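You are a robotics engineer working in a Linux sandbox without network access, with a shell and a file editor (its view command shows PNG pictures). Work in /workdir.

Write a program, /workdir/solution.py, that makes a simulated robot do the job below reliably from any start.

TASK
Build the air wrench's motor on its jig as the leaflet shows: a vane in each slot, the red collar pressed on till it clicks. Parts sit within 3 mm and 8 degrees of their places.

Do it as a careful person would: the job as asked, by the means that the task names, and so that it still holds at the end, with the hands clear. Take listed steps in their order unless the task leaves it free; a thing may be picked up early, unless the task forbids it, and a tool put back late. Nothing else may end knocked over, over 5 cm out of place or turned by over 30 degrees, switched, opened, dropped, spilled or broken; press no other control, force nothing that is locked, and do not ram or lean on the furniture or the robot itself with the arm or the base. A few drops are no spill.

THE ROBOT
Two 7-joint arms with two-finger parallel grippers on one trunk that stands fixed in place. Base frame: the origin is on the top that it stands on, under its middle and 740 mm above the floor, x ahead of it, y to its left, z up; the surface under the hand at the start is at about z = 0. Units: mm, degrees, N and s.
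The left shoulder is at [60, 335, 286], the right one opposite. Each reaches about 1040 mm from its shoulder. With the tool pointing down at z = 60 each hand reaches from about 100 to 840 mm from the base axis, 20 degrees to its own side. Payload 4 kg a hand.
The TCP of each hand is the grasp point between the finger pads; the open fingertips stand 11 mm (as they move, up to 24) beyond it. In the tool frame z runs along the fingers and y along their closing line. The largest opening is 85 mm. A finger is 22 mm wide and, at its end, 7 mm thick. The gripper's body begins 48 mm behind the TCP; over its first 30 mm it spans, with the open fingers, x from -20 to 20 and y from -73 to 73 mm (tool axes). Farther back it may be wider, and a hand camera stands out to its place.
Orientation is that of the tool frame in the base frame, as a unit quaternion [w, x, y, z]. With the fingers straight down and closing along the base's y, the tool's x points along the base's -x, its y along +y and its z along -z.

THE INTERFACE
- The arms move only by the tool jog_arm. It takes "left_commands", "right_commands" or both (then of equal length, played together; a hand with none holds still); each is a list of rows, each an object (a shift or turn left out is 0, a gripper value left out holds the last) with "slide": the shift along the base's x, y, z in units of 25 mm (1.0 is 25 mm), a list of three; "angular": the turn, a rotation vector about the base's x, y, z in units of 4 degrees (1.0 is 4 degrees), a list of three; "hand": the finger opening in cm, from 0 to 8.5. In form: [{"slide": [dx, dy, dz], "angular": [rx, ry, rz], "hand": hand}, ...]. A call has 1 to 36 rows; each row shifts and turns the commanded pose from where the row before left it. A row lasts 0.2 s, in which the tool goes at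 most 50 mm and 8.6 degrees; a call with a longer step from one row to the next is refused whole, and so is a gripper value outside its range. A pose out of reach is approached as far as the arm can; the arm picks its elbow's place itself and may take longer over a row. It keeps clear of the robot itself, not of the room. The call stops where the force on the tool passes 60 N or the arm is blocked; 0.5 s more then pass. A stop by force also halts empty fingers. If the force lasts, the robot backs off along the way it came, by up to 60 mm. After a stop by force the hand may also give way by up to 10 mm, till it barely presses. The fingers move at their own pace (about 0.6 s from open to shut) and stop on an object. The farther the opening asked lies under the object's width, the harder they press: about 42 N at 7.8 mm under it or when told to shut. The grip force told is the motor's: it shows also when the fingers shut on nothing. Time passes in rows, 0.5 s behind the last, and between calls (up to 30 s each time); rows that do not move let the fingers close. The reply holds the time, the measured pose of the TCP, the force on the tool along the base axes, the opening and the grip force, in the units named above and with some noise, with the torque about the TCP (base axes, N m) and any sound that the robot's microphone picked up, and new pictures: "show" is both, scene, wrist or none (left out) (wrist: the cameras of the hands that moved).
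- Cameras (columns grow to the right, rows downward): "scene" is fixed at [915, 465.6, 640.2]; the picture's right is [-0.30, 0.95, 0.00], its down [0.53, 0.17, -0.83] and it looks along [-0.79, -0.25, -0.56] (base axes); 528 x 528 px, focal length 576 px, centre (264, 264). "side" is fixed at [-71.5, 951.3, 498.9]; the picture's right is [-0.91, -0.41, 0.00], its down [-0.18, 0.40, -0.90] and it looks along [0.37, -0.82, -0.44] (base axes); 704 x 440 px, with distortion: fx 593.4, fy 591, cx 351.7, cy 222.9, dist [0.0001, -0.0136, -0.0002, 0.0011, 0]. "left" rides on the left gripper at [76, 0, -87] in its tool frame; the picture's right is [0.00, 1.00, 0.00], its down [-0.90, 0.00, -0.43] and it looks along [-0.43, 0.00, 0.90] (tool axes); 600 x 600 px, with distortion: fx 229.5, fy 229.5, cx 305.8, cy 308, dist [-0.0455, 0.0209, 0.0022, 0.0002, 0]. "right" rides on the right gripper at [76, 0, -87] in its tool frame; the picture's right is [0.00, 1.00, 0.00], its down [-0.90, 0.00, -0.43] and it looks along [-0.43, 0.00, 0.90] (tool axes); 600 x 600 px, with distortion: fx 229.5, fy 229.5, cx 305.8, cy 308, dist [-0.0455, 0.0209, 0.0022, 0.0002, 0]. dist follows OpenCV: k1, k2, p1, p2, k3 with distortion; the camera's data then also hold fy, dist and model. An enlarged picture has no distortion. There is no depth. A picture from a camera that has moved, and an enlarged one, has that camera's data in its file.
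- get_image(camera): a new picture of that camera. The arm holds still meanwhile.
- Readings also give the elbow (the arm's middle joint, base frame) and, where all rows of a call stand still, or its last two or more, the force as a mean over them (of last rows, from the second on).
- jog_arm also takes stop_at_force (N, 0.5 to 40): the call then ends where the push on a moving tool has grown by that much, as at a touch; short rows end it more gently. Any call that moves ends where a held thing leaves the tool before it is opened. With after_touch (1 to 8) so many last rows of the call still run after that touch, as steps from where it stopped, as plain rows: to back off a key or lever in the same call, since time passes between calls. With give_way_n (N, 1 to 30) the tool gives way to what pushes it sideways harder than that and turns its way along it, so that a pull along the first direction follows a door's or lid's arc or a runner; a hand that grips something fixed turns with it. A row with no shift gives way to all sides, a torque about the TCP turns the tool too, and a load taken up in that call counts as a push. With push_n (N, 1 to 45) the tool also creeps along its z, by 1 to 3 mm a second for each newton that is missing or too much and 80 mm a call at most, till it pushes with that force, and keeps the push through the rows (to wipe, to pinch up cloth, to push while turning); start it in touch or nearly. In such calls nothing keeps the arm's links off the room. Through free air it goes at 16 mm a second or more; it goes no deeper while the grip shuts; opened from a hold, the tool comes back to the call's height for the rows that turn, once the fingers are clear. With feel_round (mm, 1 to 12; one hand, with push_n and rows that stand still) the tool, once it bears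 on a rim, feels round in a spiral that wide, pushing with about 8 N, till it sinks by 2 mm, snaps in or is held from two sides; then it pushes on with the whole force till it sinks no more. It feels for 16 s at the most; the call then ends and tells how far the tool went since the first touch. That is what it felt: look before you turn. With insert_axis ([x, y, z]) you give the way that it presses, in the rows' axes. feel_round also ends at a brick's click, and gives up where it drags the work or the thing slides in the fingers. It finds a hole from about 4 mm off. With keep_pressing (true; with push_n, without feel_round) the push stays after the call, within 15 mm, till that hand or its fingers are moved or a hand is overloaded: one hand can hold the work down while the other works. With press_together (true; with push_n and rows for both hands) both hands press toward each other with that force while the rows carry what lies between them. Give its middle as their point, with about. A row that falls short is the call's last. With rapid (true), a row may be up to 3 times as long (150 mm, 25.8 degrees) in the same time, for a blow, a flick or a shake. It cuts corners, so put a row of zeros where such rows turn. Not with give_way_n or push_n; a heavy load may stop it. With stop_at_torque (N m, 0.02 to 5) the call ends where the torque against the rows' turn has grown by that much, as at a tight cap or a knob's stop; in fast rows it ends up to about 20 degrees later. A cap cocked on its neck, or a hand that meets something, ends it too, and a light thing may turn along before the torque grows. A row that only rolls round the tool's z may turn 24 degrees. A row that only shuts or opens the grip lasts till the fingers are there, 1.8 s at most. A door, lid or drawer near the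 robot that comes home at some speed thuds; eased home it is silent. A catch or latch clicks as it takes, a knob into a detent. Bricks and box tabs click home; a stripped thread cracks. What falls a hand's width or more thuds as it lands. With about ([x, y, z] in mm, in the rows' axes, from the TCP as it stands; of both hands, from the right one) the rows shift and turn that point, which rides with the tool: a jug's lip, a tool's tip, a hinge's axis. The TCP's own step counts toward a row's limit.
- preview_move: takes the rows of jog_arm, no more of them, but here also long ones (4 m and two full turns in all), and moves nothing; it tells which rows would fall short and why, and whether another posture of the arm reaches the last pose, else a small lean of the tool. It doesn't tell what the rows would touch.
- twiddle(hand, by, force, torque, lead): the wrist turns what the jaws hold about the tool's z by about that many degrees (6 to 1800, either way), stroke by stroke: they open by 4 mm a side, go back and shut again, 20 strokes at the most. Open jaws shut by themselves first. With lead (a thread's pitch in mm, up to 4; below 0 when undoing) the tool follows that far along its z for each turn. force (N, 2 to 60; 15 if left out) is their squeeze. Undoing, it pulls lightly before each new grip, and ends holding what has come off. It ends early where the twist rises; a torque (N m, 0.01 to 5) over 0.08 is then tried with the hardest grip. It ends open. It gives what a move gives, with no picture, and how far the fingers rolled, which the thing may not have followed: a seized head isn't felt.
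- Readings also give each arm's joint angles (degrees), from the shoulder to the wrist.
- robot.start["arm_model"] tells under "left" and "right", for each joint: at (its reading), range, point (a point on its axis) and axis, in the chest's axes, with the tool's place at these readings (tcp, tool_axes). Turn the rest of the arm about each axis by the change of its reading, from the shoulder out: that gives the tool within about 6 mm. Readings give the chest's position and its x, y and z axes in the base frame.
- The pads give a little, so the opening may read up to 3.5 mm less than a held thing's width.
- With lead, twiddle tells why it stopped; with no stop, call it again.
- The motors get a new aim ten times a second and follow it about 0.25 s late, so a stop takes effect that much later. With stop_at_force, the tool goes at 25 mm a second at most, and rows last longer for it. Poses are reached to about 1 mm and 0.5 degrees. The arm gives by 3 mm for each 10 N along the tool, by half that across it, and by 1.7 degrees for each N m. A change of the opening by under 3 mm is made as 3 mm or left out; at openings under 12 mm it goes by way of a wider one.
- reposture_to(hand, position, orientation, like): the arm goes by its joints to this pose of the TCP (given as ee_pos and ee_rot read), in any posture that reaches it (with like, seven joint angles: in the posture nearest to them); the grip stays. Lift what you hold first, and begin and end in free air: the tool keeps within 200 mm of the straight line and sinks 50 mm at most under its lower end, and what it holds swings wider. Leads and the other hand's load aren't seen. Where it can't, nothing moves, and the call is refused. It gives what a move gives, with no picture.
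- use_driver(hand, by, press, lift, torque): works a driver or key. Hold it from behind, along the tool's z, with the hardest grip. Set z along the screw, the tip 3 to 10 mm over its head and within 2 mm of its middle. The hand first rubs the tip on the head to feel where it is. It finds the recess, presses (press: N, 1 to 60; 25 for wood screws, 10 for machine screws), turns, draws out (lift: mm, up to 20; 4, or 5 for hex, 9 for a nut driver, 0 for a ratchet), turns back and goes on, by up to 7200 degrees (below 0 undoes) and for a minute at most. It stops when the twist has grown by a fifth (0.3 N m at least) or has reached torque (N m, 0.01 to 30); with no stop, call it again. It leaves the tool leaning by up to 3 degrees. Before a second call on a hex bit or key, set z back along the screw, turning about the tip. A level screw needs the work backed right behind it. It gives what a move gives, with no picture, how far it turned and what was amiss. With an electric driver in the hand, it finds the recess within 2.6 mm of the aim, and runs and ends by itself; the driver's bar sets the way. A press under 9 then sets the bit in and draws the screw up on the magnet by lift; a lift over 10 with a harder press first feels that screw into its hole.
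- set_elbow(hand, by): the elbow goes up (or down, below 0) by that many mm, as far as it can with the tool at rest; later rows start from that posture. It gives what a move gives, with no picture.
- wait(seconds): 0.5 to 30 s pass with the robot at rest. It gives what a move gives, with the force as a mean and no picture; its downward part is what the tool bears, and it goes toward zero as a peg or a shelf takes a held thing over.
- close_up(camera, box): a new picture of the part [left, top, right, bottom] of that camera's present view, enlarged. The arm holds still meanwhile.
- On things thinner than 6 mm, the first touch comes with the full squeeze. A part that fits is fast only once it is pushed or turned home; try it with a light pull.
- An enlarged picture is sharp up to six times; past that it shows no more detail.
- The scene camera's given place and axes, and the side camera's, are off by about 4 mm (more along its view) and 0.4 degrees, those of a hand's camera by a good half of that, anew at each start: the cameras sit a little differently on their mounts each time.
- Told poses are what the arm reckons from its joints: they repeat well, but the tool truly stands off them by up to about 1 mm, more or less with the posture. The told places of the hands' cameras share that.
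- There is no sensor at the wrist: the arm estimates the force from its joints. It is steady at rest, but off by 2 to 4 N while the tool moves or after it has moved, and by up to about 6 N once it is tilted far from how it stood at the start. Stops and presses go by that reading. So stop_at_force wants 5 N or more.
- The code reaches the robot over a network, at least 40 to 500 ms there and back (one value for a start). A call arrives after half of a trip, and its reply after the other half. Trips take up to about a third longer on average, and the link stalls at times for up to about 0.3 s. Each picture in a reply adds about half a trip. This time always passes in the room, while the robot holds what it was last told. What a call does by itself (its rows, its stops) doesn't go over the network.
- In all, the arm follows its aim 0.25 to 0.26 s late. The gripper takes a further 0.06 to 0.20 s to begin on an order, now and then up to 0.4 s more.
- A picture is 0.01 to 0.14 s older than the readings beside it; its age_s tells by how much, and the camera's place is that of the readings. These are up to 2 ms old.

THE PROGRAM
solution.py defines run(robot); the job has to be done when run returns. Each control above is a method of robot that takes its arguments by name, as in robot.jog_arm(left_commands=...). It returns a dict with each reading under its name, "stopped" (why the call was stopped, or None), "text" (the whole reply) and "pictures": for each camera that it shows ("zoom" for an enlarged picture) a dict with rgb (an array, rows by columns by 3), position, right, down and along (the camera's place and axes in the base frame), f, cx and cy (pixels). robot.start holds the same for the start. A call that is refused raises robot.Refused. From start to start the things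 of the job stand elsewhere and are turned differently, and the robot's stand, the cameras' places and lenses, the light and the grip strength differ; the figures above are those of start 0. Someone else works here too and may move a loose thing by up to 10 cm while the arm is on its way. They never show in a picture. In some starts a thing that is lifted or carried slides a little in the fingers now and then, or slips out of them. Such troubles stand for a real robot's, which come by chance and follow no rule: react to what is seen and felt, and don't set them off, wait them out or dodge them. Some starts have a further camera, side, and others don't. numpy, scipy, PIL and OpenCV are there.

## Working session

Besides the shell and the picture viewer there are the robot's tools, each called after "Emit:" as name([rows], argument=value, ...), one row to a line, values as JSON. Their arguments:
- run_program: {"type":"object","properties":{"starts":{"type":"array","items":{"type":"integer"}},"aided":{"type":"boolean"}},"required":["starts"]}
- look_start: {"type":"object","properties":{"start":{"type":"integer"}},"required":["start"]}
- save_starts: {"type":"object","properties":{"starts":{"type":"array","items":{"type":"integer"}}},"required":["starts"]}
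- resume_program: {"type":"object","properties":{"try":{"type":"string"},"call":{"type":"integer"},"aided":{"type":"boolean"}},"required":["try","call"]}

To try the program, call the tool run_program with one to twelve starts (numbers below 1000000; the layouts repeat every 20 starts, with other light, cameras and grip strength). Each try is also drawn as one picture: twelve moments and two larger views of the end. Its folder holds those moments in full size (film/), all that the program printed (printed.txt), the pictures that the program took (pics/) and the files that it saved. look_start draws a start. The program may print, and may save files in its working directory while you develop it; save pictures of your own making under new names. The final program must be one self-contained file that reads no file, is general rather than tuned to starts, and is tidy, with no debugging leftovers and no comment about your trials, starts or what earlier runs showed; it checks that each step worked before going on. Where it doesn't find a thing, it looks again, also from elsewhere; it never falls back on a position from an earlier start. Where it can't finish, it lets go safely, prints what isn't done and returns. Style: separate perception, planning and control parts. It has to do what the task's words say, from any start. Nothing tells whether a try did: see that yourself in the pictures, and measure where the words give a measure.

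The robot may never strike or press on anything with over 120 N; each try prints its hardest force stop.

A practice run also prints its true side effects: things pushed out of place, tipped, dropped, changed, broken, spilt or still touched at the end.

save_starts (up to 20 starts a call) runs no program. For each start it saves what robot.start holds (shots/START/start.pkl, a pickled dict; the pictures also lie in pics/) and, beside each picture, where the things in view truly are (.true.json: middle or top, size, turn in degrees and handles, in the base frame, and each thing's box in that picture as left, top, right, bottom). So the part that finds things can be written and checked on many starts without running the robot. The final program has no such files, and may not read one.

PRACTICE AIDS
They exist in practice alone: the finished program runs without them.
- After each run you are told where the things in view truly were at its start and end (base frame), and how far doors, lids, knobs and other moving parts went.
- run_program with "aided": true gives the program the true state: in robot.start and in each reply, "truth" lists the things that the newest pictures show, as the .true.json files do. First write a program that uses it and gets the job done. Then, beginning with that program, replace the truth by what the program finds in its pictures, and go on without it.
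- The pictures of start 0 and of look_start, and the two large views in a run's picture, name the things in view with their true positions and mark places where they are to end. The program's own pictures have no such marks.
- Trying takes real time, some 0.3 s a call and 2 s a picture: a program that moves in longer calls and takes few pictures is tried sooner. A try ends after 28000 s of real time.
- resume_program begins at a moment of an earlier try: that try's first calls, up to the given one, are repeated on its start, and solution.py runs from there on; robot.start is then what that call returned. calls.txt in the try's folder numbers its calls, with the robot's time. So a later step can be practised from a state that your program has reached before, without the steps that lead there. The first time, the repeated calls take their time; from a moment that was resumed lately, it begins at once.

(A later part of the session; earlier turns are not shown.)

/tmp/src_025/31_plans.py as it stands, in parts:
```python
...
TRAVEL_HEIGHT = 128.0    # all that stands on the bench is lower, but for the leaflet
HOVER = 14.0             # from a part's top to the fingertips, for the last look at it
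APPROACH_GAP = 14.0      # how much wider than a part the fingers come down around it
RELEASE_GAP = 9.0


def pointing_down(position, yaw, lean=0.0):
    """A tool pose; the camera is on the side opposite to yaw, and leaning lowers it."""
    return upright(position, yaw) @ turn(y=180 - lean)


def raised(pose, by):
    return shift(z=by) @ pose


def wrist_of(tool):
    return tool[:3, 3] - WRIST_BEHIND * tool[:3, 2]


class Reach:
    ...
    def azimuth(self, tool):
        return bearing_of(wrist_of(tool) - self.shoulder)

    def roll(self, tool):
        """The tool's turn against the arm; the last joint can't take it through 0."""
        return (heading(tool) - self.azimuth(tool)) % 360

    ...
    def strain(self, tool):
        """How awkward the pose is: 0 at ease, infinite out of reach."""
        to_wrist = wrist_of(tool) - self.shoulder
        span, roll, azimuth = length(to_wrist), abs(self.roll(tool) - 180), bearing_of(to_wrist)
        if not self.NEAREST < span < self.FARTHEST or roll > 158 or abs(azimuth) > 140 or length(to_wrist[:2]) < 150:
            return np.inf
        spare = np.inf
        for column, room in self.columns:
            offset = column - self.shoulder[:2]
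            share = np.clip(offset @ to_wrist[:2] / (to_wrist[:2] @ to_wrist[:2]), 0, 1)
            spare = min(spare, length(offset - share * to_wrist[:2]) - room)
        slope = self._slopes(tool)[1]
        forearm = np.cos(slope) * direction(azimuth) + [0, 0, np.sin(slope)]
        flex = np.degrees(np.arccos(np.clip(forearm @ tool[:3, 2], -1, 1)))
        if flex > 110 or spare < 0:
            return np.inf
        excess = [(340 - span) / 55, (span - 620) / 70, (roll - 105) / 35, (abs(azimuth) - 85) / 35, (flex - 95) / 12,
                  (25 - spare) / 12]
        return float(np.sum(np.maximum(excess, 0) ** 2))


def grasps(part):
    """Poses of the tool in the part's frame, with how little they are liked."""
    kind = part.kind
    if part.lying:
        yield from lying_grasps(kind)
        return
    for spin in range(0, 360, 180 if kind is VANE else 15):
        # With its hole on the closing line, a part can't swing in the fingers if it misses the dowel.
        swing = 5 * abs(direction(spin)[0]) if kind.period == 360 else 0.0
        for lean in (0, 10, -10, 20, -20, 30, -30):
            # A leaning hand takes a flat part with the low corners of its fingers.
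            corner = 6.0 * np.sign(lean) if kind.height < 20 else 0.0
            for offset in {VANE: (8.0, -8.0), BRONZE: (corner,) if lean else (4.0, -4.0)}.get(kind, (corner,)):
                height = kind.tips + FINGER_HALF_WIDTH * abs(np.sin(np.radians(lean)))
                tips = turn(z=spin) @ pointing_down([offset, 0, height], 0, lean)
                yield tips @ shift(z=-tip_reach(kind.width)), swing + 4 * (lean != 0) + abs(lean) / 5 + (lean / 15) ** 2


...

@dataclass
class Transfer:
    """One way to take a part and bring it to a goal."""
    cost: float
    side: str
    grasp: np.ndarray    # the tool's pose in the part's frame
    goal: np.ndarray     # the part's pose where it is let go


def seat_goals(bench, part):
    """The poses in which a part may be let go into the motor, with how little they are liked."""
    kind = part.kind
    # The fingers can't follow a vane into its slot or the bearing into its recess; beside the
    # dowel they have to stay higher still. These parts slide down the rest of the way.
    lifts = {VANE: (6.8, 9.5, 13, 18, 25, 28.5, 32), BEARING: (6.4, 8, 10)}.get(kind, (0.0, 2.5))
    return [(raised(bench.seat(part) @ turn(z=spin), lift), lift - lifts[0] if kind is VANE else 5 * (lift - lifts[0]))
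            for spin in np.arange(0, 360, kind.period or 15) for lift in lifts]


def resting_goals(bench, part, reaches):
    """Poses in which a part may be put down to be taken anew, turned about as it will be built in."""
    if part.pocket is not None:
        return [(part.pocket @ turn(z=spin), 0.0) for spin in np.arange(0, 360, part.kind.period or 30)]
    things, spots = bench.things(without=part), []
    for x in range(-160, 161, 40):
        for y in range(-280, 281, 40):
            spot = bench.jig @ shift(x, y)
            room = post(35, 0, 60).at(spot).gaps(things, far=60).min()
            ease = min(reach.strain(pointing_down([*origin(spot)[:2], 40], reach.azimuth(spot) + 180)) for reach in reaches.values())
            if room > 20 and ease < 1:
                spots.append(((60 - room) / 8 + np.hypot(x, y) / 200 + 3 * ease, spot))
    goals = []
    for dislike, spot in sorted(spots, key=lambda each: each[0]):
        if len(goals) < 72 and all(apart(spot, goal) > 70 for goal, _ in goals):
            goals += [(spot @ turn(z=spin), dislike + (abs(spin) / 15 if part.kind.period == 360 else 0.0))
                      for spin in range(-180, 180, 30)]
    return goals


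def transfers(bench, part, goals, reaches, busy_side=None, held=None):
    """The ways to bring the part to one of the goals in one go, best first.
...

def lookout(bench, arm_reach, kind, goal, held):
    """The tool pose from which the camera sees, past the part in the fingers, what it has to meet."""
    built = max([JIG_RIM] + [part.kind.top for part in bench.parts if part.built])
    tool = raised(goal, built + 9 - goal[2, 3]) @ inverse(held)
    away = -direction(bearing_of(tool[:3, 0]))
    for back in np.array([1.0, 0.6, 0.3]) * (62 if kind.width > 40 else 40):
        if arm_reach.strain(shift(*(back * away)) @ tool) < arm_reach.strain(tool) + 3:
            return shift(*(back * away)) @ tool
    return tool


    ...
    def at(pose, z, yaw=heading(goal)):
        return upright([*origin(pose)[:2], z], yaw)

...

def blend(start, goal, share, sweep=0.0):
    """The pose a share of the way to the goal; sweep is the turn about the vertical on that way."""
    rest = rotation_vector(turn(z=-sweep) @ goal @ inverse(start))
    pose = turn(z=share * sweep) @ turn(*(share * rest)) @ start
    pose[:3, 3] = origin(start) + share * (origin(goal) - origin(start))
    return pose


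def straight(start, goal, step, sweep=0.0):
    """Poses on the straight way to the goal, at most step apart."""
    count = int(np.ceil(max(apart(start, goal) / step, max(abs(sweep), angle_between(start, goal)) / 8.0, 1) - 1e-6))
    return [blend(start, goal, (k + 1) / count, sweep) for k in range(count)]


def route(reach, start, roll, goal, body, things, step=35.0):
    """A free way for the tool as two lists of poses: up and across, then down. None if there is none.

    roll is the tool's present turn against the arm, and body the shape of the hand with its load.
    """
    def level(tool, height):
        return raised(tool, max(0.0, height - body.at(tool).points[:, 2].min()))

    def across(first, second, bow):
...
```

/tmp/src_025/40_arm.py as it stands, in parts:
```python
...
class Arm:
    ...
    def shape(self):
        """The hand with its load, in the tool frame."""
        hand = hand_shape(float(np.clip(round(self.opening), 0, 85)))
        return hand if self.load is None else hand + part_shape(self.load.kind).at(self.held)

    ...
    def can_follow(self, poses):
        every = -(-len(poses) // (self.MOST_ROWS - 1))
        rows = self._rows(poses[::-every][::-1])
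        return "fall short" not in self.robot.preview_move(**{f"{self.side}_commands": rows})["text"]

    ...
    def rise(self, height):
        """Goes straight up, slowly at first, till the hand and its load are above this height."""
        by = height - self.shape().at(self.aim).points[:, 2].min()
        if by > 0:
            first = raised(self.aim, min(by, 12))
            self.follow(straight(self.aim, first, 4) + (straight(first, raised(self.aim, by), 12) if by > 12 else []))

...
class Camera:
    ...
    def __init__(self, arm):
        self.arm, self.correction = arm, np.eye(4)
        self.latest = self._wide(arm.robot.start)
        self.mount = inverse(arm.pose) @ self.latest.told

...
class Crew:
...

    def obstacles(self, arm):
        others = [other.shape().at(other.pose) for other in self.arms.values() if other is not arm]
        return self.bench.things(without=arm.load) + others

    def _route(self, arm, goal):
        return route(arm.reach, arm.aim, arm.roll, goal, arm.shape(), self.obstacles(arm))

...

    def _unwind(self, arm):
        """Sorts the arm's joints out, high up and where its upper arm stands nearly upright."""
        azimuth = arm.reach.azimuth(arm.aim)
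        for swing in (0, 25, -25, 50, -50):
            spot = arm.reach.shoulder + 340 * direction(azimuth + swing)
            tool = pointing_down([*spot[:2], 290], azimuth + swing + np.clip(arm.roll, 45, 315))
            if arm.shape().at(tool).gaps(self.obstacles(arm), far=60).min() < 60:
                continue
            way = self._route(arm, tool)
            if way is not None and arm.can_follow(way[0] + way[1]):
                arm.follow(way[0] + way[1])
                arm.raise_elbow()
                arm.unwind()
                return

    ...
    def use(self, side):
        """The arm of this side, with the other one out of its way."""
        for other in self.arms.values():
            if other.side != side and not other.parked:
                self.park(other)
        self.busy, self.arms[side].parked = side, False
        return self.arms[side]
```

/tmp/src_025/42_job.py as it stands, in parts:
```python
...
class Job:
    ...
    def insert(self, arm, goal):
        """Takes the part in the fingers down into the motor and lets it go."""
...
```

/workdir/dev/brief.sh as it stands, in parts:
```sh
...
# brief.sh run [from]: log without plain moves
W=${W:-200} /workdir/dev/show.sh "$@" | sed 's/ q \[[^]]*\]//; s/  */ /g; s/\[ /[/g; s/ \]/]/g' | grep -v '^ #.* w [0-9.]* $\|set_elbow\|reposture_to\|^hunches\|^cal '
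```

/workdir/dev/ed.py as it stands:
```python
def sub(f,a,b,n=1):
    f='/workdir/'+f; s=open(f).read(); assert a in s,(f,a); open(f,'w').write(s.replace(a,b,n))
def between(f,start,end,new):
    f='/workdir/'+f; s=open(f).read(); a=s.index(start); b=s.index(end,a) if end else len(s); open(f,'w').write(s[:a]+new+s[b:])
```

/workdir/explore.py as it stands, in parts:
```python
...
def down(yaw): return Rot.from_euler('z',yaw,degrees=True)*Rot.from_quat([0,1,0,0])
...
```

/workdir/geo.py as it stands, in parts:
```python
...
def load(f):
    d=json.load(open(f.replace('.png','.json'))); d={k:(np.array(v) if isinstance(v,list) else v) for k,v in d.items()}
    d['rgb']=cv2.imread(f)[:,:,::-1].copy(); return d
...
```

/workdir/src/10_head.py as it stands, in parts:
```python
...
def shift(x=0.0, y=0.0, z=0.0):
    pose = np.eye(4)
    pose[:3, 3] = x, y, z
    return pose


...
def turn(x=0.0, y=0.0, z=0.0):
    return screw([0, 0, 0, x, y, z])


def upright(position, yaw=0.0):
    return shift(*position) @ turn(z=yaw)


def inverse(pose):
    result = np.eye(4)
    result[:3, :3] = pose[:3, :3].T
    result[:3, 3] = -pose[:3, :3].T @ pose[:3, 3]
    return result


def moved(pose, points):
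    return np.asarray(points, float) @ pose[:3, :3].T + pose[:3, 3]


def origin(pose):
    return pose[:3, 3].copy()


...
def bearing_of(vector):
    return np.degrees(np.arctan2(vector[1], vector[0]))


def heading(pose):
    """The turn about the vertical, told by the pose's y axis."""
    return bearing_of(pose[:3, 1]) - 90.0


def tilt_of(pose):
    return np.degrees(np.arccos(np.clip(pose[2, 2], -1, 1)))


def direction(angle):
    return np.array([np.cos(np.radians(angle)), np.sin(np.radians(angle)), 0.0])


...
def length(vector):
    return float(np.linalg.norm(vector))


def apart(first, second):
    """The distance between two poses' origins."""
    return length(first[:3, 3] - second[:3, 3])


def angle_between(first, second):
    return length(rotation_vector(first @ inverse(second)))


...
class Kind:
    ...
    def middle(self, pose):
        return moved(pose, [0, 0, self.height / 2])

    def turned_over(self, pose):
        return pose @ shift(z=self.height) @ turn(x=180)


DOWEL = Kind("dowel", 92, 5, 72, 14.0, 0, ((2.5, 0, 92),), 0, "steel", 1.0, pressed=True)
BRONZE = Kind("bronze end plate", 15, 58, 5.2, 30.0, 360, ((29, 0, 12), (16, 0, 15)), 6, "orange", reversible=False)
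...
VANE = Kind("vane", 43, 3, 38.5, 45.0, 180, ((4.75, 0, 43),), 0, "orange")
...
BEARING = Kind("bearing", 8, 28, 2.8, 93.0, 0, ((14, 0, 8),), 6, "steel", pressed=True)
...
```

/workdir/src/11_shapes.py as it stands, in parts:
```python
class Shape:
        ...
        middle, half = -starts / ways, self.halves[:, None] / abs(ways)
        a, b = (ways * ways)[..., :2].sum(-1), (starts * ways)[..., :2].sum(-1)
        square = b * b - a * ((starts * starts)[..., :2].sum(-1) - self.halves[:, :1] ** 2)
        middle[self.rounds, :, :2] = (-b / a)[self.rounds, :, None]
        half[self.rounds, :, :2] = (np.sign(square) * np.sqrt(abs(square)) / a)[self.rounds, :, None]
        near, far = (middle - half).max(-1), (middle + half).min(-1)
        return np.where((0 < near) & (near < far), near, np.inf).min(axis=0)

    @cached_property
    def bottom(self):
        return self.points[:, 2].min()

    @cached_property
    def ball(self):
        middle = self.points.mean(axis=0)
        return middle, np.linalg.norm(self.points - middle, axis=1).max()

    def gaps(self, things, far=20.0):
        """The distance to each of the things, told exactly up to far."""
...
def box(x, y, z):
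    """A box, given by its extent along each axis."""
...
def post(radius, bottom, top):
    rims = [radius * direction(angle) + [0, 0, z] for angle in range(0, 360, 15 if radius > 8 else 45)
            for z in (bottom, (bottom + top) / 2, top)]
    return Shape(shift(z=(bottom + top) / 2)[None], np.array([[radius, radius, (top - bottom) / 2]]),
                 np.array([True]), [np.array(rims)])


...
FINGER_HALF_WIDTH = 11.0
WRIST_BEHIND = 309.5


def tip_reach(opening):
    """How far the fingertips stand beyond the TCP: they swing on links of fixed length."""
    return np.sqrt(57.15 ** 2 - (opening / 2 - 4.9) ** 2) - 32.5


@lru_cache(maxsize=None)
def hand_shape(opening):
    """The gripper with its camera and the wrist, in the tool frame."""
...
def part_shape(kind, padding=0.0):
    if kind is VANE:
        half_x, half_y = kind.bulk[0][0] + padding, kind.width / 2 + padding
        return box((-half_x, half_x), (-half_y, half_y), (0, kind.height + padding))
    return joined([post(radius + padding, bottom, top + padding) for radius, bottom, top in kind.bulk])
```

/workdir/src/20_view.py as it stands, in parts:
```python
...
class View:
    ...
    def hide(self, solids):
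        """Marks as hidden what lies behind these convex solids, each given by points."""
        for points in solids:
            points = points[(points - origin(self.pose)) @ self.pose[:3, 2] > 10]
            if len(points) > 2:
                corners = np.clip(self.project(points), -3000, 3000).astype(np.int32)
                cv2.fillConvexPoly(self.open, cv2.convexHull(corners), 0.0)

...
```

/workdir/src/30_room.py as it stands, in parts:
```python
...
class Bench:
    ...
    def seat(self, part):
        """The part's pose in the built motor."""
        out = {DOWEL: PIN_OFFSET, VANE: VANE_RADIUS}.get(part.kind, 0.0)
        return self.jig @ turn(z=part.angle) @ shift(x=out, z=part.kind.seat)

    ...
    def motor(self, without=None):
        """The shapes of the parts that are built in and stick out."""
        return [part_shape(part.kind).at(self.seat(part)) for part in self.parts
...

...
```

View /workdir/v/a.png

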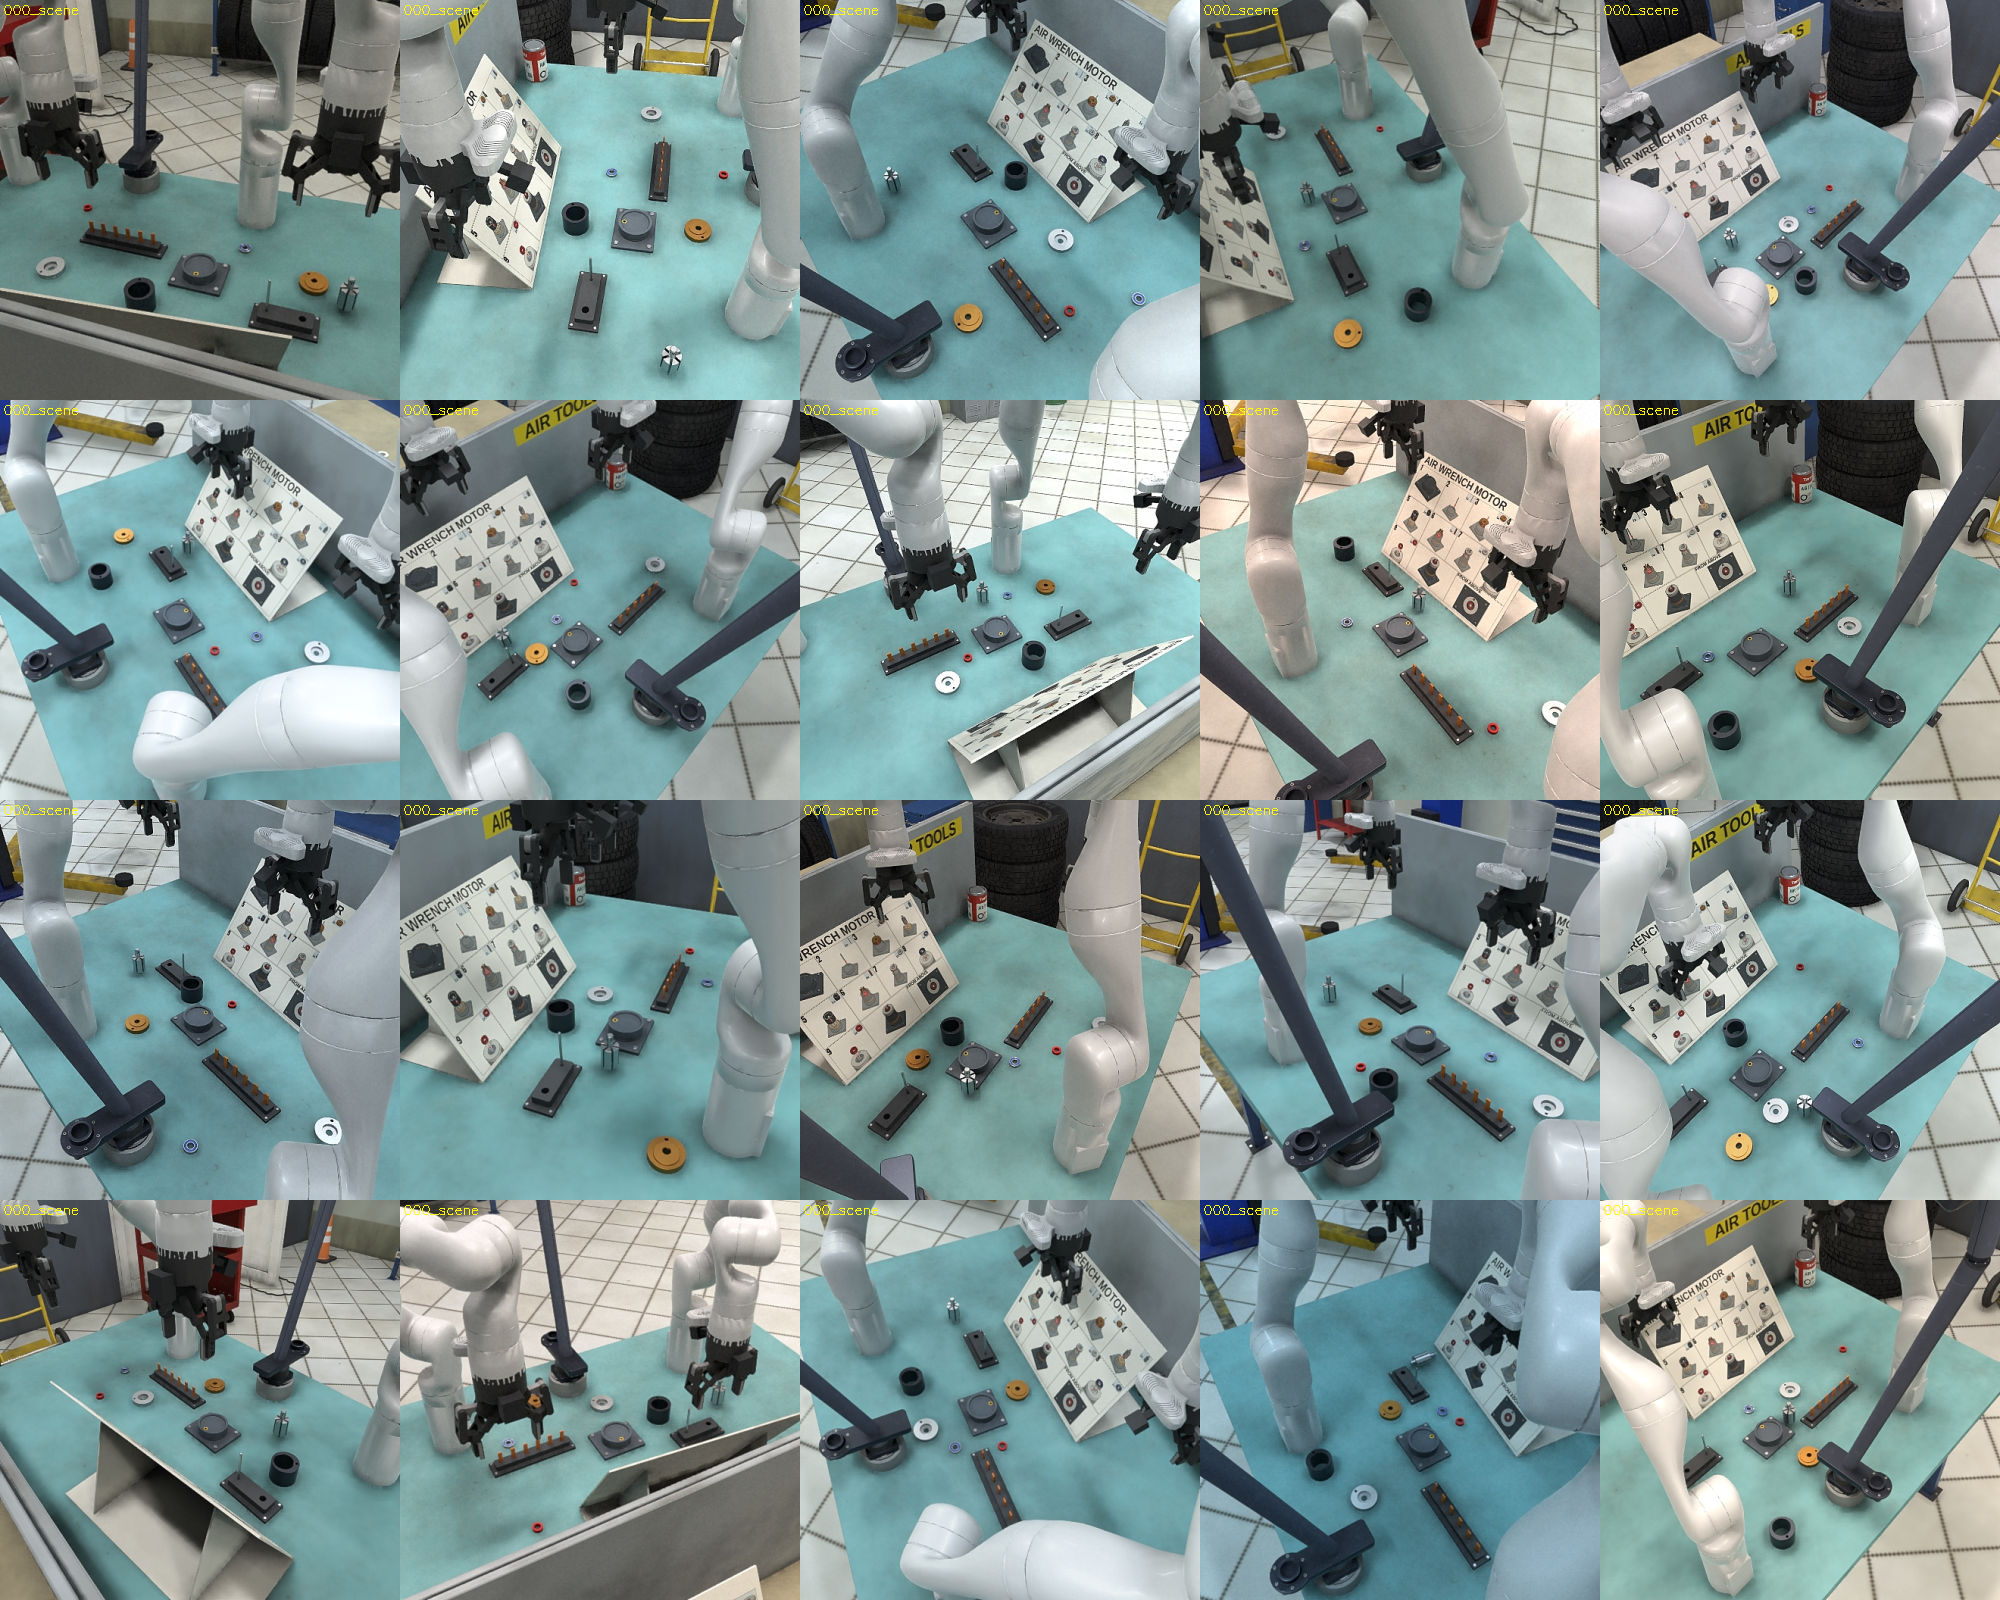

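```bash
cd /workdir && python3 - <<'E'
import json,glob,numpy as np
for s in range(20):
    T={}
    for f in glob.glob(f'shots/{s}/pics/*.true.json'):
        for t in json.load(open(f))['things']: T[t['name']]=t
    d=T['long dowel']; a=np.radians(d['yaw']+90); R=np.array([[np.cos(a),np.sin(a)],[-np.sin(a),np.cos(a)]])
    loc=lambda t:(R@(np.array(t['centre'][:2])-d['centre'][:2])+[70,150]).round().astype(int).tolist()
    jig=np.array(d['centre'][:2])-R.T@[70,150]
    print(s,jig.round(),round(d['yaw']+90),' '.join(k.split()[-2 if 'plate' in k else -1][:3]+str(loc(t)) for k,t in T.items() if not any(w in k for w in('vane','dowel','leaflet'))), T.get('tool oil tin',{}).get('size',''))
E
```

```text
0 [295. 260.] 0 end[-43, 226] rot[1, 289] cyl[108, -83] end[73, -304] bea[-110, 71] col[-145, -343] 
1 [295. 160.] 0 end[-137, -18] rot[-89, 290] cyl[129, 4] end[-5, -416] bea[74, -170] col[-198, -202] 
2 [295. 160.] 0 end[-164, -170] rot[-133, 219] cyl[129, 68] end[107, -133] bea[149, -336] col[15, -274] tin[362, -560] [66.0, 66.0, 110.0]
3 [245.  10.] 0 end[124, 326] rot[78, -48] cyl[-29, 344] end[80, -349] bea[134, 79] col[-211, -222] tin[362, -560] [66.0, 66.0, 110.0]
4 [195. 110.] 0 end[-56, 105] rot[127, 65] cyl[-106, 13] end[58, -91] bea[48, -179] col[66, -285] tin[362, -560] [66.0, 66.0, 110.0]
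5 [245.  10.] 0 end[13, 347] rot[142, 193] cyl[-111, 220] end[228, -251] bea[136, -141] col[29, -121] tin[362, -560] [66.0, 66.0, 110.0]
6 [245.  10.] 0 end[53, 90] rot[135, 124] cyl[-107, 98] end[16, -350] bea[93, -16] col[149, -138] 
7 [295. 160.] 0 end[-81, 217] rot[-128, 27] cyl[118, 38] end[72, -174] bea[-109, 99] col[31, -101] 
8 [295. 260.] 0 end[-224, 214] rot[87, 45] cyl[38, 334] end[143, -357] bea[-86, 102] col[15, -308] 
9 [245.  10.] 0 end[-123, -34] rot[77, -191] cyl[-104, 187] end[-112, -196] bea[72, 85] col[92, -208] tin[362, -560] [66.0, 66.0, 110.0]
10 [295. 160.] 0 end[-116, 91] rot[1, 261] cyl[53, 94] end[13, -386] bea[-213, -243] col[110, 1] 
11 [295. 160.] 0 end[-149, 250] rot[-4, 103] cyl[134, 20] end[95, -101] bea[-121, -240] col[-50, -375] tin[362, -560] [66.0, 66.0, 110.0]
12 [ 308. -174.] 45 end[122, 59] rot[-29, 65] cyl[94, -44] end[-218, -275] bea[-79, -54] col[-149, -138] 
13 [295. 160.] 0 end[-50, 127] rot[-64, 287] cyl[-158, -68] end[66, -301] bea[94, -131] col[-151, 23] 
14 [245.  10.] 0 end[-86, 154] rot[-145, 2] cyl[116, -44] end[-95, 44] bea[-140, -224] col[138, -335] tin[362, -560] [66.0, 66.0, 110.0]
15 [245.  10.] 0 end[-132, -129] rot[-113, 114] cyl[-20, 197] end[51, -218] bea[13, -366] col[131, -307] tin[362, -560] [66.0, 66.0, 110.0]
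16 [245.  10.] 0 end[-216, -116] rot[-1, 297] cyl[-28, 136] end[-134, 33] bea[-110, -230] col[146, -265] tin[362, -560] [66.0, 66.0, 110.0]
17 [245.  10.] 0 end[105, 23] rot[43, 317] cyl[-131, 139] end[-141, 4] bea[-93, -66] col[9, -105] tin[362, -560] [66.0, 66.0, 110.0]
18 [295. 160.] 0 end[-15, 133] rot[149, 240] cyl[-234, 62] end[-183, -51] bea[98, 65] col[117, 16] 
19 [245.  10.] 0 end[-120, -21] rot[-5, -74] cyl[-217, 183] end[66, -155] bea[106, -32] col[59, -383] tin[362, -560] [66.0, 66.0, 110.0]
```

```bash
cd /workdir && cat > /tmp/e1.py <<'E'
import sys; sys.path.insert(0,'/workdir/dev')
from ed import *
f='src/31_plans.py'
sub(f,'''APPROACH_GAP = 14.0      # how much wider than a part the fingers come down around it
RELEASE_GAP = 9.0
''','''APPROACH_GAPS = (14.0, 6.0)    # how much wider than a part the fingers come down around it
RELEASE_GAP = 9.0
''')
between(f,'def grasps(part):','def lookout(', '''@dataclass
class Grasp:
    pose: np.ndarray    # the part's pose; a reversible part has two
    held: np.ndarray    # its pose in the tool frame
    width: float
    dislike: float = 0.0

    @property
    def tool(self):
        return self.pose @ inverse(self.held)


def upright_grasps(kind, pose):
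    for spin in range(0, 360, 180 if kind is VANE else 15):
        # With its hole on the closing line, a part can't swing in the fingers if it misses the dowel.
        swing = 5 * abs(direction(spin)[0]) if kind.period == 360 else 0.0
        for lean in (0, 10, -10, 20, -20, 30, -30):
            # A leaning hand takes a flat part with the low corners of its fingers.
            corner = 6.0 * np.sign(lean) if kind.flat else 0.0
            for offset in {VANE: (8.0, -8.0), BRONZE: (corner,) if lean else (4.0, -4.0)}.get(kind, (corner,)):
                height = kind.tips + FINGER_HALF_WIDTH * abs(np.sin(np.radians(lean)))
                tool = turn(z=spin) @ pointing_down([offset, 0, height], 0, lean) @ shift(z=-tip_reach(kind.width))
                yield Grasp(pose, inverse(tool), kind.width, swing + 4 * (lean != 0) + abs(lean) / 5 + (lean / 15) ** 2)


def fallen_grasps(kind, pose):
    """The fingers come down on either side of the part's axis. They lean along it, so that they
    can stand it up by leaning the other way."""
    slim, level = kind in (DOWEL, VANE), abs(pose[2, 2]) > 0.995
    width = kind.width if kind is VANE and abs(pose[2, 1]) < abs(pose[2, 0]) else 2 * max(kind.bulk)[0]
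    for way in (pose, kind.turned_over(pose))[:1 + kind.reversible]:
        for yaw in bearing_of(way[:3, 2]) + np.arange(0, 360, 30 if level else 180):
            for share in (0.8, 0.65, 0.5) if slim else (0.5,):
                point = moved(way, [0, 0, share * kind.height])
                deepest = min(5.0 if slim or kind.flat else 9.0, point[2] - 0.8)
                for sink in {deepest, min(deepest, 1.6)}:
                    for lean in (0, 10, -10, 25, -25, 35, -35, 45, -45, 55, -55, -62):
                        # The pads' lowest corner goes below the axis.
                        corner = pointing_down(point - [0, 0, sink], yaw, lean)
                        tool = corner @ shift(x=-FINGER_HALF_WIDTH * np.sign(lean), z=-tip_reach(width))
                        yield Grasp(way, inverse(tool) @ way, width, abs(lean) / 25 + (deepest - sink) + 4 * (0.8 - share))


def hover_over(kind, grasp, opening):
    """The tool pose straight above the grasp from which the part is last looked at."""
    top = part_shape(kind).at(grasp.pose).points[:, 2].max()
    return raised(grasp.tool, top + HOVER - hand_shape(opening).at(grasp.tool).bottom)


def crowding(tool, openings, things, least=1.2):
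    """How tight it is for the hand: 0 in the open, infinite with less than the least gap."""
    hands = [hand_shape(opening).at(tool) for opening in openings]
    if min(hand.bottom for hand in hands) < min(least, 0.5) or hand_shape(openings[0]).at(tool).outlines[7][:, 2].min() < 6:
        return np.inf
    gaps = np.min([hand.gaps(things) for hand in hands], axis=0)
    return np.inf if gaps.min() < least else float(np.sum(4 * np.exp(-gaps[gaps < 20] / 4)))


def effort(reach, tool):
    """The strain of the pose and of the way up from it."""
    return max(reach.strain(tool), reach.strain(raised(tool, 70)))


def seat_goals(bench, part):
    """The poses in which a part may be let go into the motor, with how little they are liked."""
    kind = part.kind
    # The fingers can't follow a vane into its slot or the bearing into its recess; beside the
    # dowel they have to stay higher still. These parts slide down the rest of the way.
    lifts = {VANE: (6.8, 9.5, 13, 18, 25, 28.5, 32), BEARING: (6.4, 8, 10)}.get(kind, (0.0, 2.5))
    return [(lift - lifts[0] if kind is VANE else 5 * (lift - lifts[0]), raised(bench.seat(part) @ turn(z=spin), lift))
            for lift in lifts for spin in np.arange(0, 360, kind.period or 15)]


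def free_spots(bench, part, reaches, count=3):
    """Places on the bench with room around them, with how little they are liked."""
    things, spots, chosen = bench.things(without=part), [], []
    for x in range(-160, 161, 40):
        for y in range(-280, 281, 40):
            spot = bench.jig @ shift(x, y)
            room = post(35, 0, 60).at(spot).gaps(things, far=60).min()
            ease = min(reach.strain(pointing_down([*origin(spot)[:2], 40], reach.azimuth(spot) + 180)) for reach in reaches.values())
            if room > 20 and ease < 1:
                spots.append(((60 - room) / 8 + np.hypot(x, y) / 200 + apart(spot, part.pose) / 200 + 3 * ease, spot))
    for dislike, spot in sorted(spots, key=lambda each: each[0]):
        if len(chosen) < count and all(apart(spot, other) > 70 for _, other in chosen):
            chosen.append((dislike, spot))
    return chosen


def resting_goals(kind, pose, closing, spots):
    """Poses in which a part may be put down to be taken anew, with how little they are liked.

    The part is turned about the closing line of the fingers: best till it is upright, else till a
    flat one will tip over by itself, else till it lies. An upright one is turned as it will be built in.
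    """
    axis, tilt = pose[:3, 2], tilt_of(pose)
    signed = np.degrees(np.arctan2(np.cross([0, 0, 1], axis) @ closing, axis[2]))
    ends = [(0.0, 0.0)] * (kind is not DOWEL)
    if kind.flat:
        ends += [(8 + end / 6, end * sense) for end in (20, 45, 68) if end < tilt - 15 for sense in (1, -1)]
    elif tilt > 3:
        ends += [(25.0, 90.0), (25.0, -90.0)]
    for dislike, end in ends:
        turned = turn(*((end - signed) * closing)) @ pose
        turned = upright([0, 0, 0], -heading(turned)) @ shift(*-kind.middle(turned)) @ turned
        turned = raised(turned, -part_shape(kind).at(turned).bottom)
        for spot_dislike, spot in spots:
            for spin in range(-180, 180, 30):
                askew = abs(spin) / 15 if kind.period == 360 and tilt < 3 else 0.0
                yield dislike + spot_dislike + askew, spot @ turn(z=spin) @ turned


@dataclass
class Transfer:
    """One way to take a part and bring it to a goal."""
    cost: float
    side: str
    grasp: Grasp
    opening: float      # of the fingers as they come down
    goal: np.ndarray    # the part's pose where it is let go


class Planner:
    """Finds the best way to take a part and to let it go again."""

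    def __init__(self, bench, part, reaches, busy_side):
        self.bench, self.part, self.reaches, self.busy_side = bench, part, reaches, busy_side
        self.things, self._crowdings = bench.things(without=part), {}

    def _crowding(self, tool, openings, least):
        key = (np.round(tool, 1) + 0.0).tobytes(), openings, least
        if key not in self._crowdings:
            self._crowdings[key] = crowding(tool, openings, self.things, least)
        return self._crowdings[key]

    def _starts(self, shunned):
        """Transfers without a goal: the ways to take the part, best first."""
        part, starts = self.part, []
        for grasp in (fallen_grasps if part.fallen else upright_grasps)(part.kind, part.pose):
            costs = {side: effort(reach, grasp.tool) + grasp.dislike + 2.0 * (side != self.busy_side)
                     for side, reach in self.reaches.items()
                     if not any(side == other.side and angle_between(grasp.tool, other.grasp.tool) < 25 for other in shunned)}
            for gap in APPROACH_GAPS if min(costs.values(), default=np.inf) < np.inf else ():
                tight = self._crowding(grasp.tool, (grasp.width, grasp.width + gap), 0.3 if part.fallen else 1.2)
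                if tight < np.inf:
                    starts += [Transfer(cost + tight + APPROACH_GAPS[0] - gap, side, grasp, grasp.width + gap, None)
                               for side, cost in costs.items() if cost < np.inf]
                    break
        return sorted(starts, key=lambda start: start.cost)

    def _best(self, starts, goals_for, in_hand):
        """The best transfer that begins in one of these ways, or None."""
        best, bound = None, np.inf
        for start in starts:
            reach, grasp = self.reaches[start.side], start.grasp
            for dislike, goal in sorted(goals_for(grasp), key=lambda each: each[0]) if start.cost < bound else ():
                if start.cost + dislike >= bound:
                    break
                place = goal @ inverse(grasp.held)
                # A slot is best seen from outside.
                behind = self.part.kind is VANE and goal[2, 3] > 1 and place[:2, 0] @ (origin(goal) - origin(self.bench.jig))[:2] < 0
                cost = (start.cost + dislike + effort(reach, place) + 3 * behind
                        + abs(reach.roll(place) - reach.roll(grasp.tool)) / (60 if in_hand else 200))
                if cost < bound:
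                    cost += self._crowding(place, (grasp.width, grasp.width + RELEASE_GAP), -0.5 if in_hand else 1.2)
                if cost < bound:
                    best, bound = Transfer(cost, start.side, grasp, start.opening, goal), cost
        return best

    def _to_motor(self, starts, in_hand):
        goals = seat_goals(self.bench, self.part)
        return self._best(starts, lambda grasp: goals, in_hand)

    def _to_bench(self, starts, in_hand):
        spots = free_spots(self.bench, self.part, self.reaches)
        return self._best(starts, lambda grasp: resting_goals(self.part.kind, grasp.pose, grasp.tool[:3, 1], spots), in_hand)

    def from_bench(self, shunned):
        """The best way to take the part, unlike the shunned ones; if possible it leads straight into the motor."""
        starts = self._starts(shunned)
        direct = not self.part.fallen or self.part.kind is DOWEL    # the dowel can't be stood up on the bench
        return (self._to_motor(starts, False) if direct else None) or self._to_bench(starts, False)

    def from_hand(self, grasp, to_motor):
        """The best way on for a part that is in the fingers of the busy arm."""
        starts = [Transfer(0.0, self.busy_side, grasp, grasp.width, None)]
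        return self._to_motor(starts, True) if to_motor else self._to_bench(starts, True)


''')
E
python3 /tmp/e1.py; grep -n "outlines\[" src/*.py
```

```text
src/31_plans.py:132:    if min(hand.bottom for hand in hands) < min(least, 0.5) or hand_shape(openings[0]).at(tool).outlines[7][:, 2].min() < 6:
src/40_arm.py:171:        view.hide(self.arm.shape().at(self.arm.pose).outlines[:7])
```

```bash
cd /workdir && cat > /tmp/e2.py <<'E'
import sys; sys.path.insert(0,'/workdir/dev')
from ed import *
f='src/11_shapes.py'
between(f,'@lru_cache(maxsize=None)\ndef hand_shape','@lru_cache(maxsize=None)\ndef part_shape','''WRIST_SHAPE = (box((54, 98), (-23, 23), (-112, -65)) + box((-61, 60), (-25, 25), (-122, -84))    # the camera and its bracket
               + post(46, -WRIST_BEHIND - 45, -78))


@lru_cache(maxsize=None)
def gripper_shape(opening):
    """The gripper, in the tool frame."""
    inner, tip, pad = opening / 2, tip_reach(opening), (-FINGER_HALF_WIDTH, FINGER_HALF_WIDTH)
    finger = (box(pad, (inner, inner + 7), (tip - 5, tip)) + box(pad, (inner, inner + 13), (tip - 35, tip - 5))
              + box((-16, 16), (inner, inner + 31), (-48, tip - 35)))
    return finger + finger.at(turn(z=180)) + box((-20, 20), (-73, 73), (-78, -48))


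@lru_cache(maxsize=None)
def hand_shape(opening):
    return gripper_shape(opening) + WRIST_SHAPE


''')
f='src/31_plans.py'
sub(f,"hand_shape(openings[0]).at(tool).outlines[7][:, 2].min() < 6","WRIST_SHAPE.at(tool).bottom < 6")
sub(f,'''        if not self.NEAREST < span < self.FARTHEST or roll > 158 or abs(azimuth) > 140 or length(to_wrist[:2]) < 150:
''','''        if (not self.NEAREST < span < self.FARTHEST or roll > 158 or abs(azimuth) > 140 or length(to_wrist[:2]) < 150
                or tilt_of(tool) < 115):
''')
sub(f,'''    def __init__(self, bench, part, reaches, busy_side):
        self.bench, self.part, self.reaches, self.busy_side = bench, part, reaches, busy_side
        self.things, self._crowdings = bench.things(without=part), {}
''','''    def __init__(self, bench, part, reaches, busy_side, shunned):
        """shunned lists the tool poses that have proved bad, each with its arm's side."""
        self.bench, self.part, self.reaches, self.busy_side, self.shunned = bench, part, reaches, busy_side, shunned
        self.things, self._crowdings = bench.things(without=part), {}

    def _effort(self, side, tool):
        if any(side == other and apart(tool, bad) < 40 and angle_between(tool, bad) < 22 for other, bad in self.shunned):
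            return np.inf
        return effort(self.reaches[side], tool)
''')
sub(f,'''    def _starts(self, shunned):''','''    def _starts(self):''')
sub(f,'''            costs = {side: effort(reach, grasp.tool) + grasp.dislike + 2.0 * (side != self.busy_side)
                     for side, reach in self.reaches.items()
                     if not any(side == other.side and angle_between(grasp.tool, other.grasp.tool) < 25 for other in shunned)}
            for gap in APPROACH_GAPS if min(costs.values(), default=np.inf) < np.inf else ():
''','''            costs = {side: self._effort(side, grasp.tool) + grasp.dislike + 2.0 * (side != self.busy_side) for side in self.reaches}
            for gap in APPROACH_GAPS if min(costs.values()) < np.inf else ():
''')
sub(f,"cost = (start.cost + dislike + effort(reach, place) + 3 * behind","cost = (start.cost + dislike + self._effort(start.side, place) + 3 * behind")
sub(f,'''    def from_bench(self, shunned):
        """The best way to take the part, unlike the shunned ones; if possible it leads straight into the motor."""
        starts = self._starts(shunned)
''','''    def from_bench(self):
        """The best way to take the part; if possible it leads straight into the motor."""
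        starts = self._starts()
''')
sub(f,'''    goal: np.ndarray    # the part's pose where it is let go

''','''    goal: np.ndarray    # the part's pose where it is let go

    @property
    def place(self):
        return self.goal @ inverse(self.grasp.held)

''')
sub(f,'''    @property
    def tool(self):
        return self.pose @ inverse(self.held)''','''    @cached_property
    def tool(self):
        return self.pose @ inverse(self.held)''')
sub(f,"    away = -direction(bearing_of(tool[:3, 0]))\n","    away = direction(heading(tool))\n")
sub(f,'''def blend(start''','''def vantage(target, azimuth, reach, things, roll):
    """A tool pose whose camera looks down at the target at a slant, from this side. None if there is none.

    Of the possible ones it is the nearest to the given roll.
    """
    eye = (target + 125 * direction(azimuth))[:2]
    tools = [pointing_down([*eye, 150], azimuth + yaw) @ shift(x=-CAMERA_BEHIND) for yaw in range(60, 301, 30)]
    costs = [reach.strain(tool) + abs(reach.roll(tool) - roll) / 60 for tool in tools]
    return next((tools[k] for k in np.argsort(costs) if costs[k] < np.inf and hand_shape(85).at(tools[k]).gaps(things).min() > 12), None)


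def blend(start''')
between(f,'def route(reach',None,'''def route(reach, start, roll, goal, body, things, loaded):
    """A free way for the tool as two lists of poses: up and across, then down. None if there is none.

    roll is the tool's present turn against the arm, and body the shape of the hand with its load.
    """
    step = 20.0 if loaded else 35.0

    def level(tool, height):
        return raised(tool, max(0.0, height - body.at(tool).bottom))

    def across(first, second, bow):
        """The wrist swings round the shoulder, the more so the greater the bow."""
        swing = reach.azimuth(second) - reach.azimuth(first)
        radii = [length((wrist_of(tool) - reach.shoulder)[:2]) for tool in (first, second)]
        count = int(max(apart(first, second), np.radians(abs(swing)) * max(radii)) / step) + 1
        sweep = swing + reach.roll(second) - roll
        count = max(count, len(straight(first, second, step, sweep)))
        poses = []
        for share in np.arange(1, count + 1) / count:
            tool = blend(first, second, share, sweep)
            to_wrist = wrist_of(tool) - reach.shoulder
            bowed = (1 - bow) * length(to_wrist[:2]) + bow * np.interp(share, (0, 1), radii)
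            needed = np.sqrt(max((reach.NEAREST + 8) ** 2 - to_wrist[2] ** 2, 150.0 ** 2))
            out = max(bowed, min(needed, *radii)) * direction(reach.azimuth(first) + share * swing)
            poses.append(shift(*(out - to_wrist)[:2]) @ tool)
        return poses

    def gap(tool):
        return body.at(tool).gaps(things).min()

    def lowest(tool):
        """How low the tool can go from here and still pass well above what is below."""
        while body.at(tool).bottom > 33 and reach.strain(raised(tool, -8)) < np.inf and gap(raised(tool, -8)) > 13:
            tool = raised(tool, -8)
        return tool[2, 3]

    def low(poses):
        """The same way, taken low so that a load can't fall far."""
        heights = [lowest(tool) for tool in poses]
        heights[0], heights[-1] = max(heights[0], start[2, 3]), max(heights[-1], goal[2, 3])
        return [raised(tool, max(heights[max(k - 1, 0):k + 2]) - tool[2, 3]) for k, tool in enumerate(poses)]

    for height in TRAVEL_HEIGHT + np.array([0, 60, 130, 310]):
        up, over = level(start, height), level(goal, height)
        for bow in (1.0, 0.5, 0.0, -0.7):
            poses = [up] + across(up, over, bow)
            if min(map(gap, poses)) >= max(0.0, min(12.0, gap(up) - 0.5, gap(over) - 0.5)):
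                poses = low(poses) if loaded else poses
                rise = straight(start, poses[0], step) + poses[:1] if apart(start, poses[0]) > 1 else []
                return rise + poses[1:], straight(poses[-1], goal, step) if apart(poses[-1], goal) > 1 else []
    return None
''')
f='src/11_shapes.py'
sub(f,"WRIST_BEHIND = 309.5\n","WRIST_BEHIND = 309.5\nCAMERA_BEHIND = 76.0\n")

f='src/40_arm.py'
sub(f,"view.hide(self.arm.shape().at(self.arm.pose).outlines[:7])","view.hide(gripper_shape(round(self.arm.opening)).at(self.arm.pose).outlines)")
sub(f,"        by = height - self.shape().at(self.aim).points[:, 2].min()","        by = height - self.shape().at(self.aim).bottom")
sub(f,"return route(arm.reach, arm.aim, arm.roll, goal, arm.shape(), self.obstacles(arm))","return route(arm.reach, arm.aim, arm.roll, goal, arm.shape(), self.obstacles(arm), arm.load is not None)")
sub(f,'''    def _unwind(self, arm):''','''    def could_carry(self, arm, part, plan):
        """Whether the arm, from just above the part, can follow the whole plan."""
        pick, goal = plan.grasp.tool, raised(plan.place, 20)
        body = hand_shape(plan.grasp.width) + part_shape(part.kind).at(plan.grasp.held)
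        way = route(arm.reach, pick, arm.roll, goal, body, self.obstacles(arm, part), False)
        return way is not None and arm.can_follow([pick] + way[0] + way[1])

    def _unwind(self, arm):''')
sub(f,'''    def obstacles(self, arm):
        others = [other.shape().at(other.pose) for other in self.arms.values() if other is not arm]
        return self.bench.things(without=arm.load) + others
''','''    def obstacles(self, arm, load=None):
        others = [other.shape().at(other.pose) for other in self.arms.values() if other is not arm]
        return self.bench.things(without=load or arm.load) + others
''')
sub(f,'''        self.busy, self.arms[side].parked = side, False
        return self.arms[side]''','''        arm, self.busy = self.arms[side], side
        arm.parked = False
        if arm.camera.jig is not None:
            self.bench.fixtures["jig"] = arm.camera.jig
        return arm''')
sub(f,'''        self.arm, self.correction = arm, np.eye(4)
''','''        self.arm, self.correction = arm, np.eye(4)
        self.jig = None    # the jig's pose as this arm reckons it; the two arms differ a little
''')
E
python3 /tmp/e2.py; grep -n "can_follow" -A4 src/40_arm.py | head -20
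```

```text
52:    def can_follow(self, poses):
53-        every = -(-len(poses) // (self.MOST_ROWS - 1))
54-        rows = self._rows(poses[::-every][::-1])
55-        return "fall short" not in self.robot.preview_move(**{f"{self.side}_commands": rows})["text"]
56-
--
212:        if way is not None and (abs(arm.joints[2]) > 75 or not arm.can_follow(way[0] + way[1])):
213-            self._unwind(arm)
214-            way = self._route(arm, goal)
215:            way = way if way is not None and arm.can_follow(way[0] + way[1]) else None
216-        if way is None:
217-            raise Setback(f"the {arm.side} arm has no way there")
218-        arm.follow(way[0], opening)
219-        arm.raise_elbow()
--
228:        return way is not None and arm.can_follow([pick] + way[0] + way[1])
229-
230-    def _unwind(self, arm):
231-        """Sorts the arm's joints out, high up and where its upper arm stands nearly upright."""
232-        azimuth = arm.reach.azimuth(arm.aim)
```

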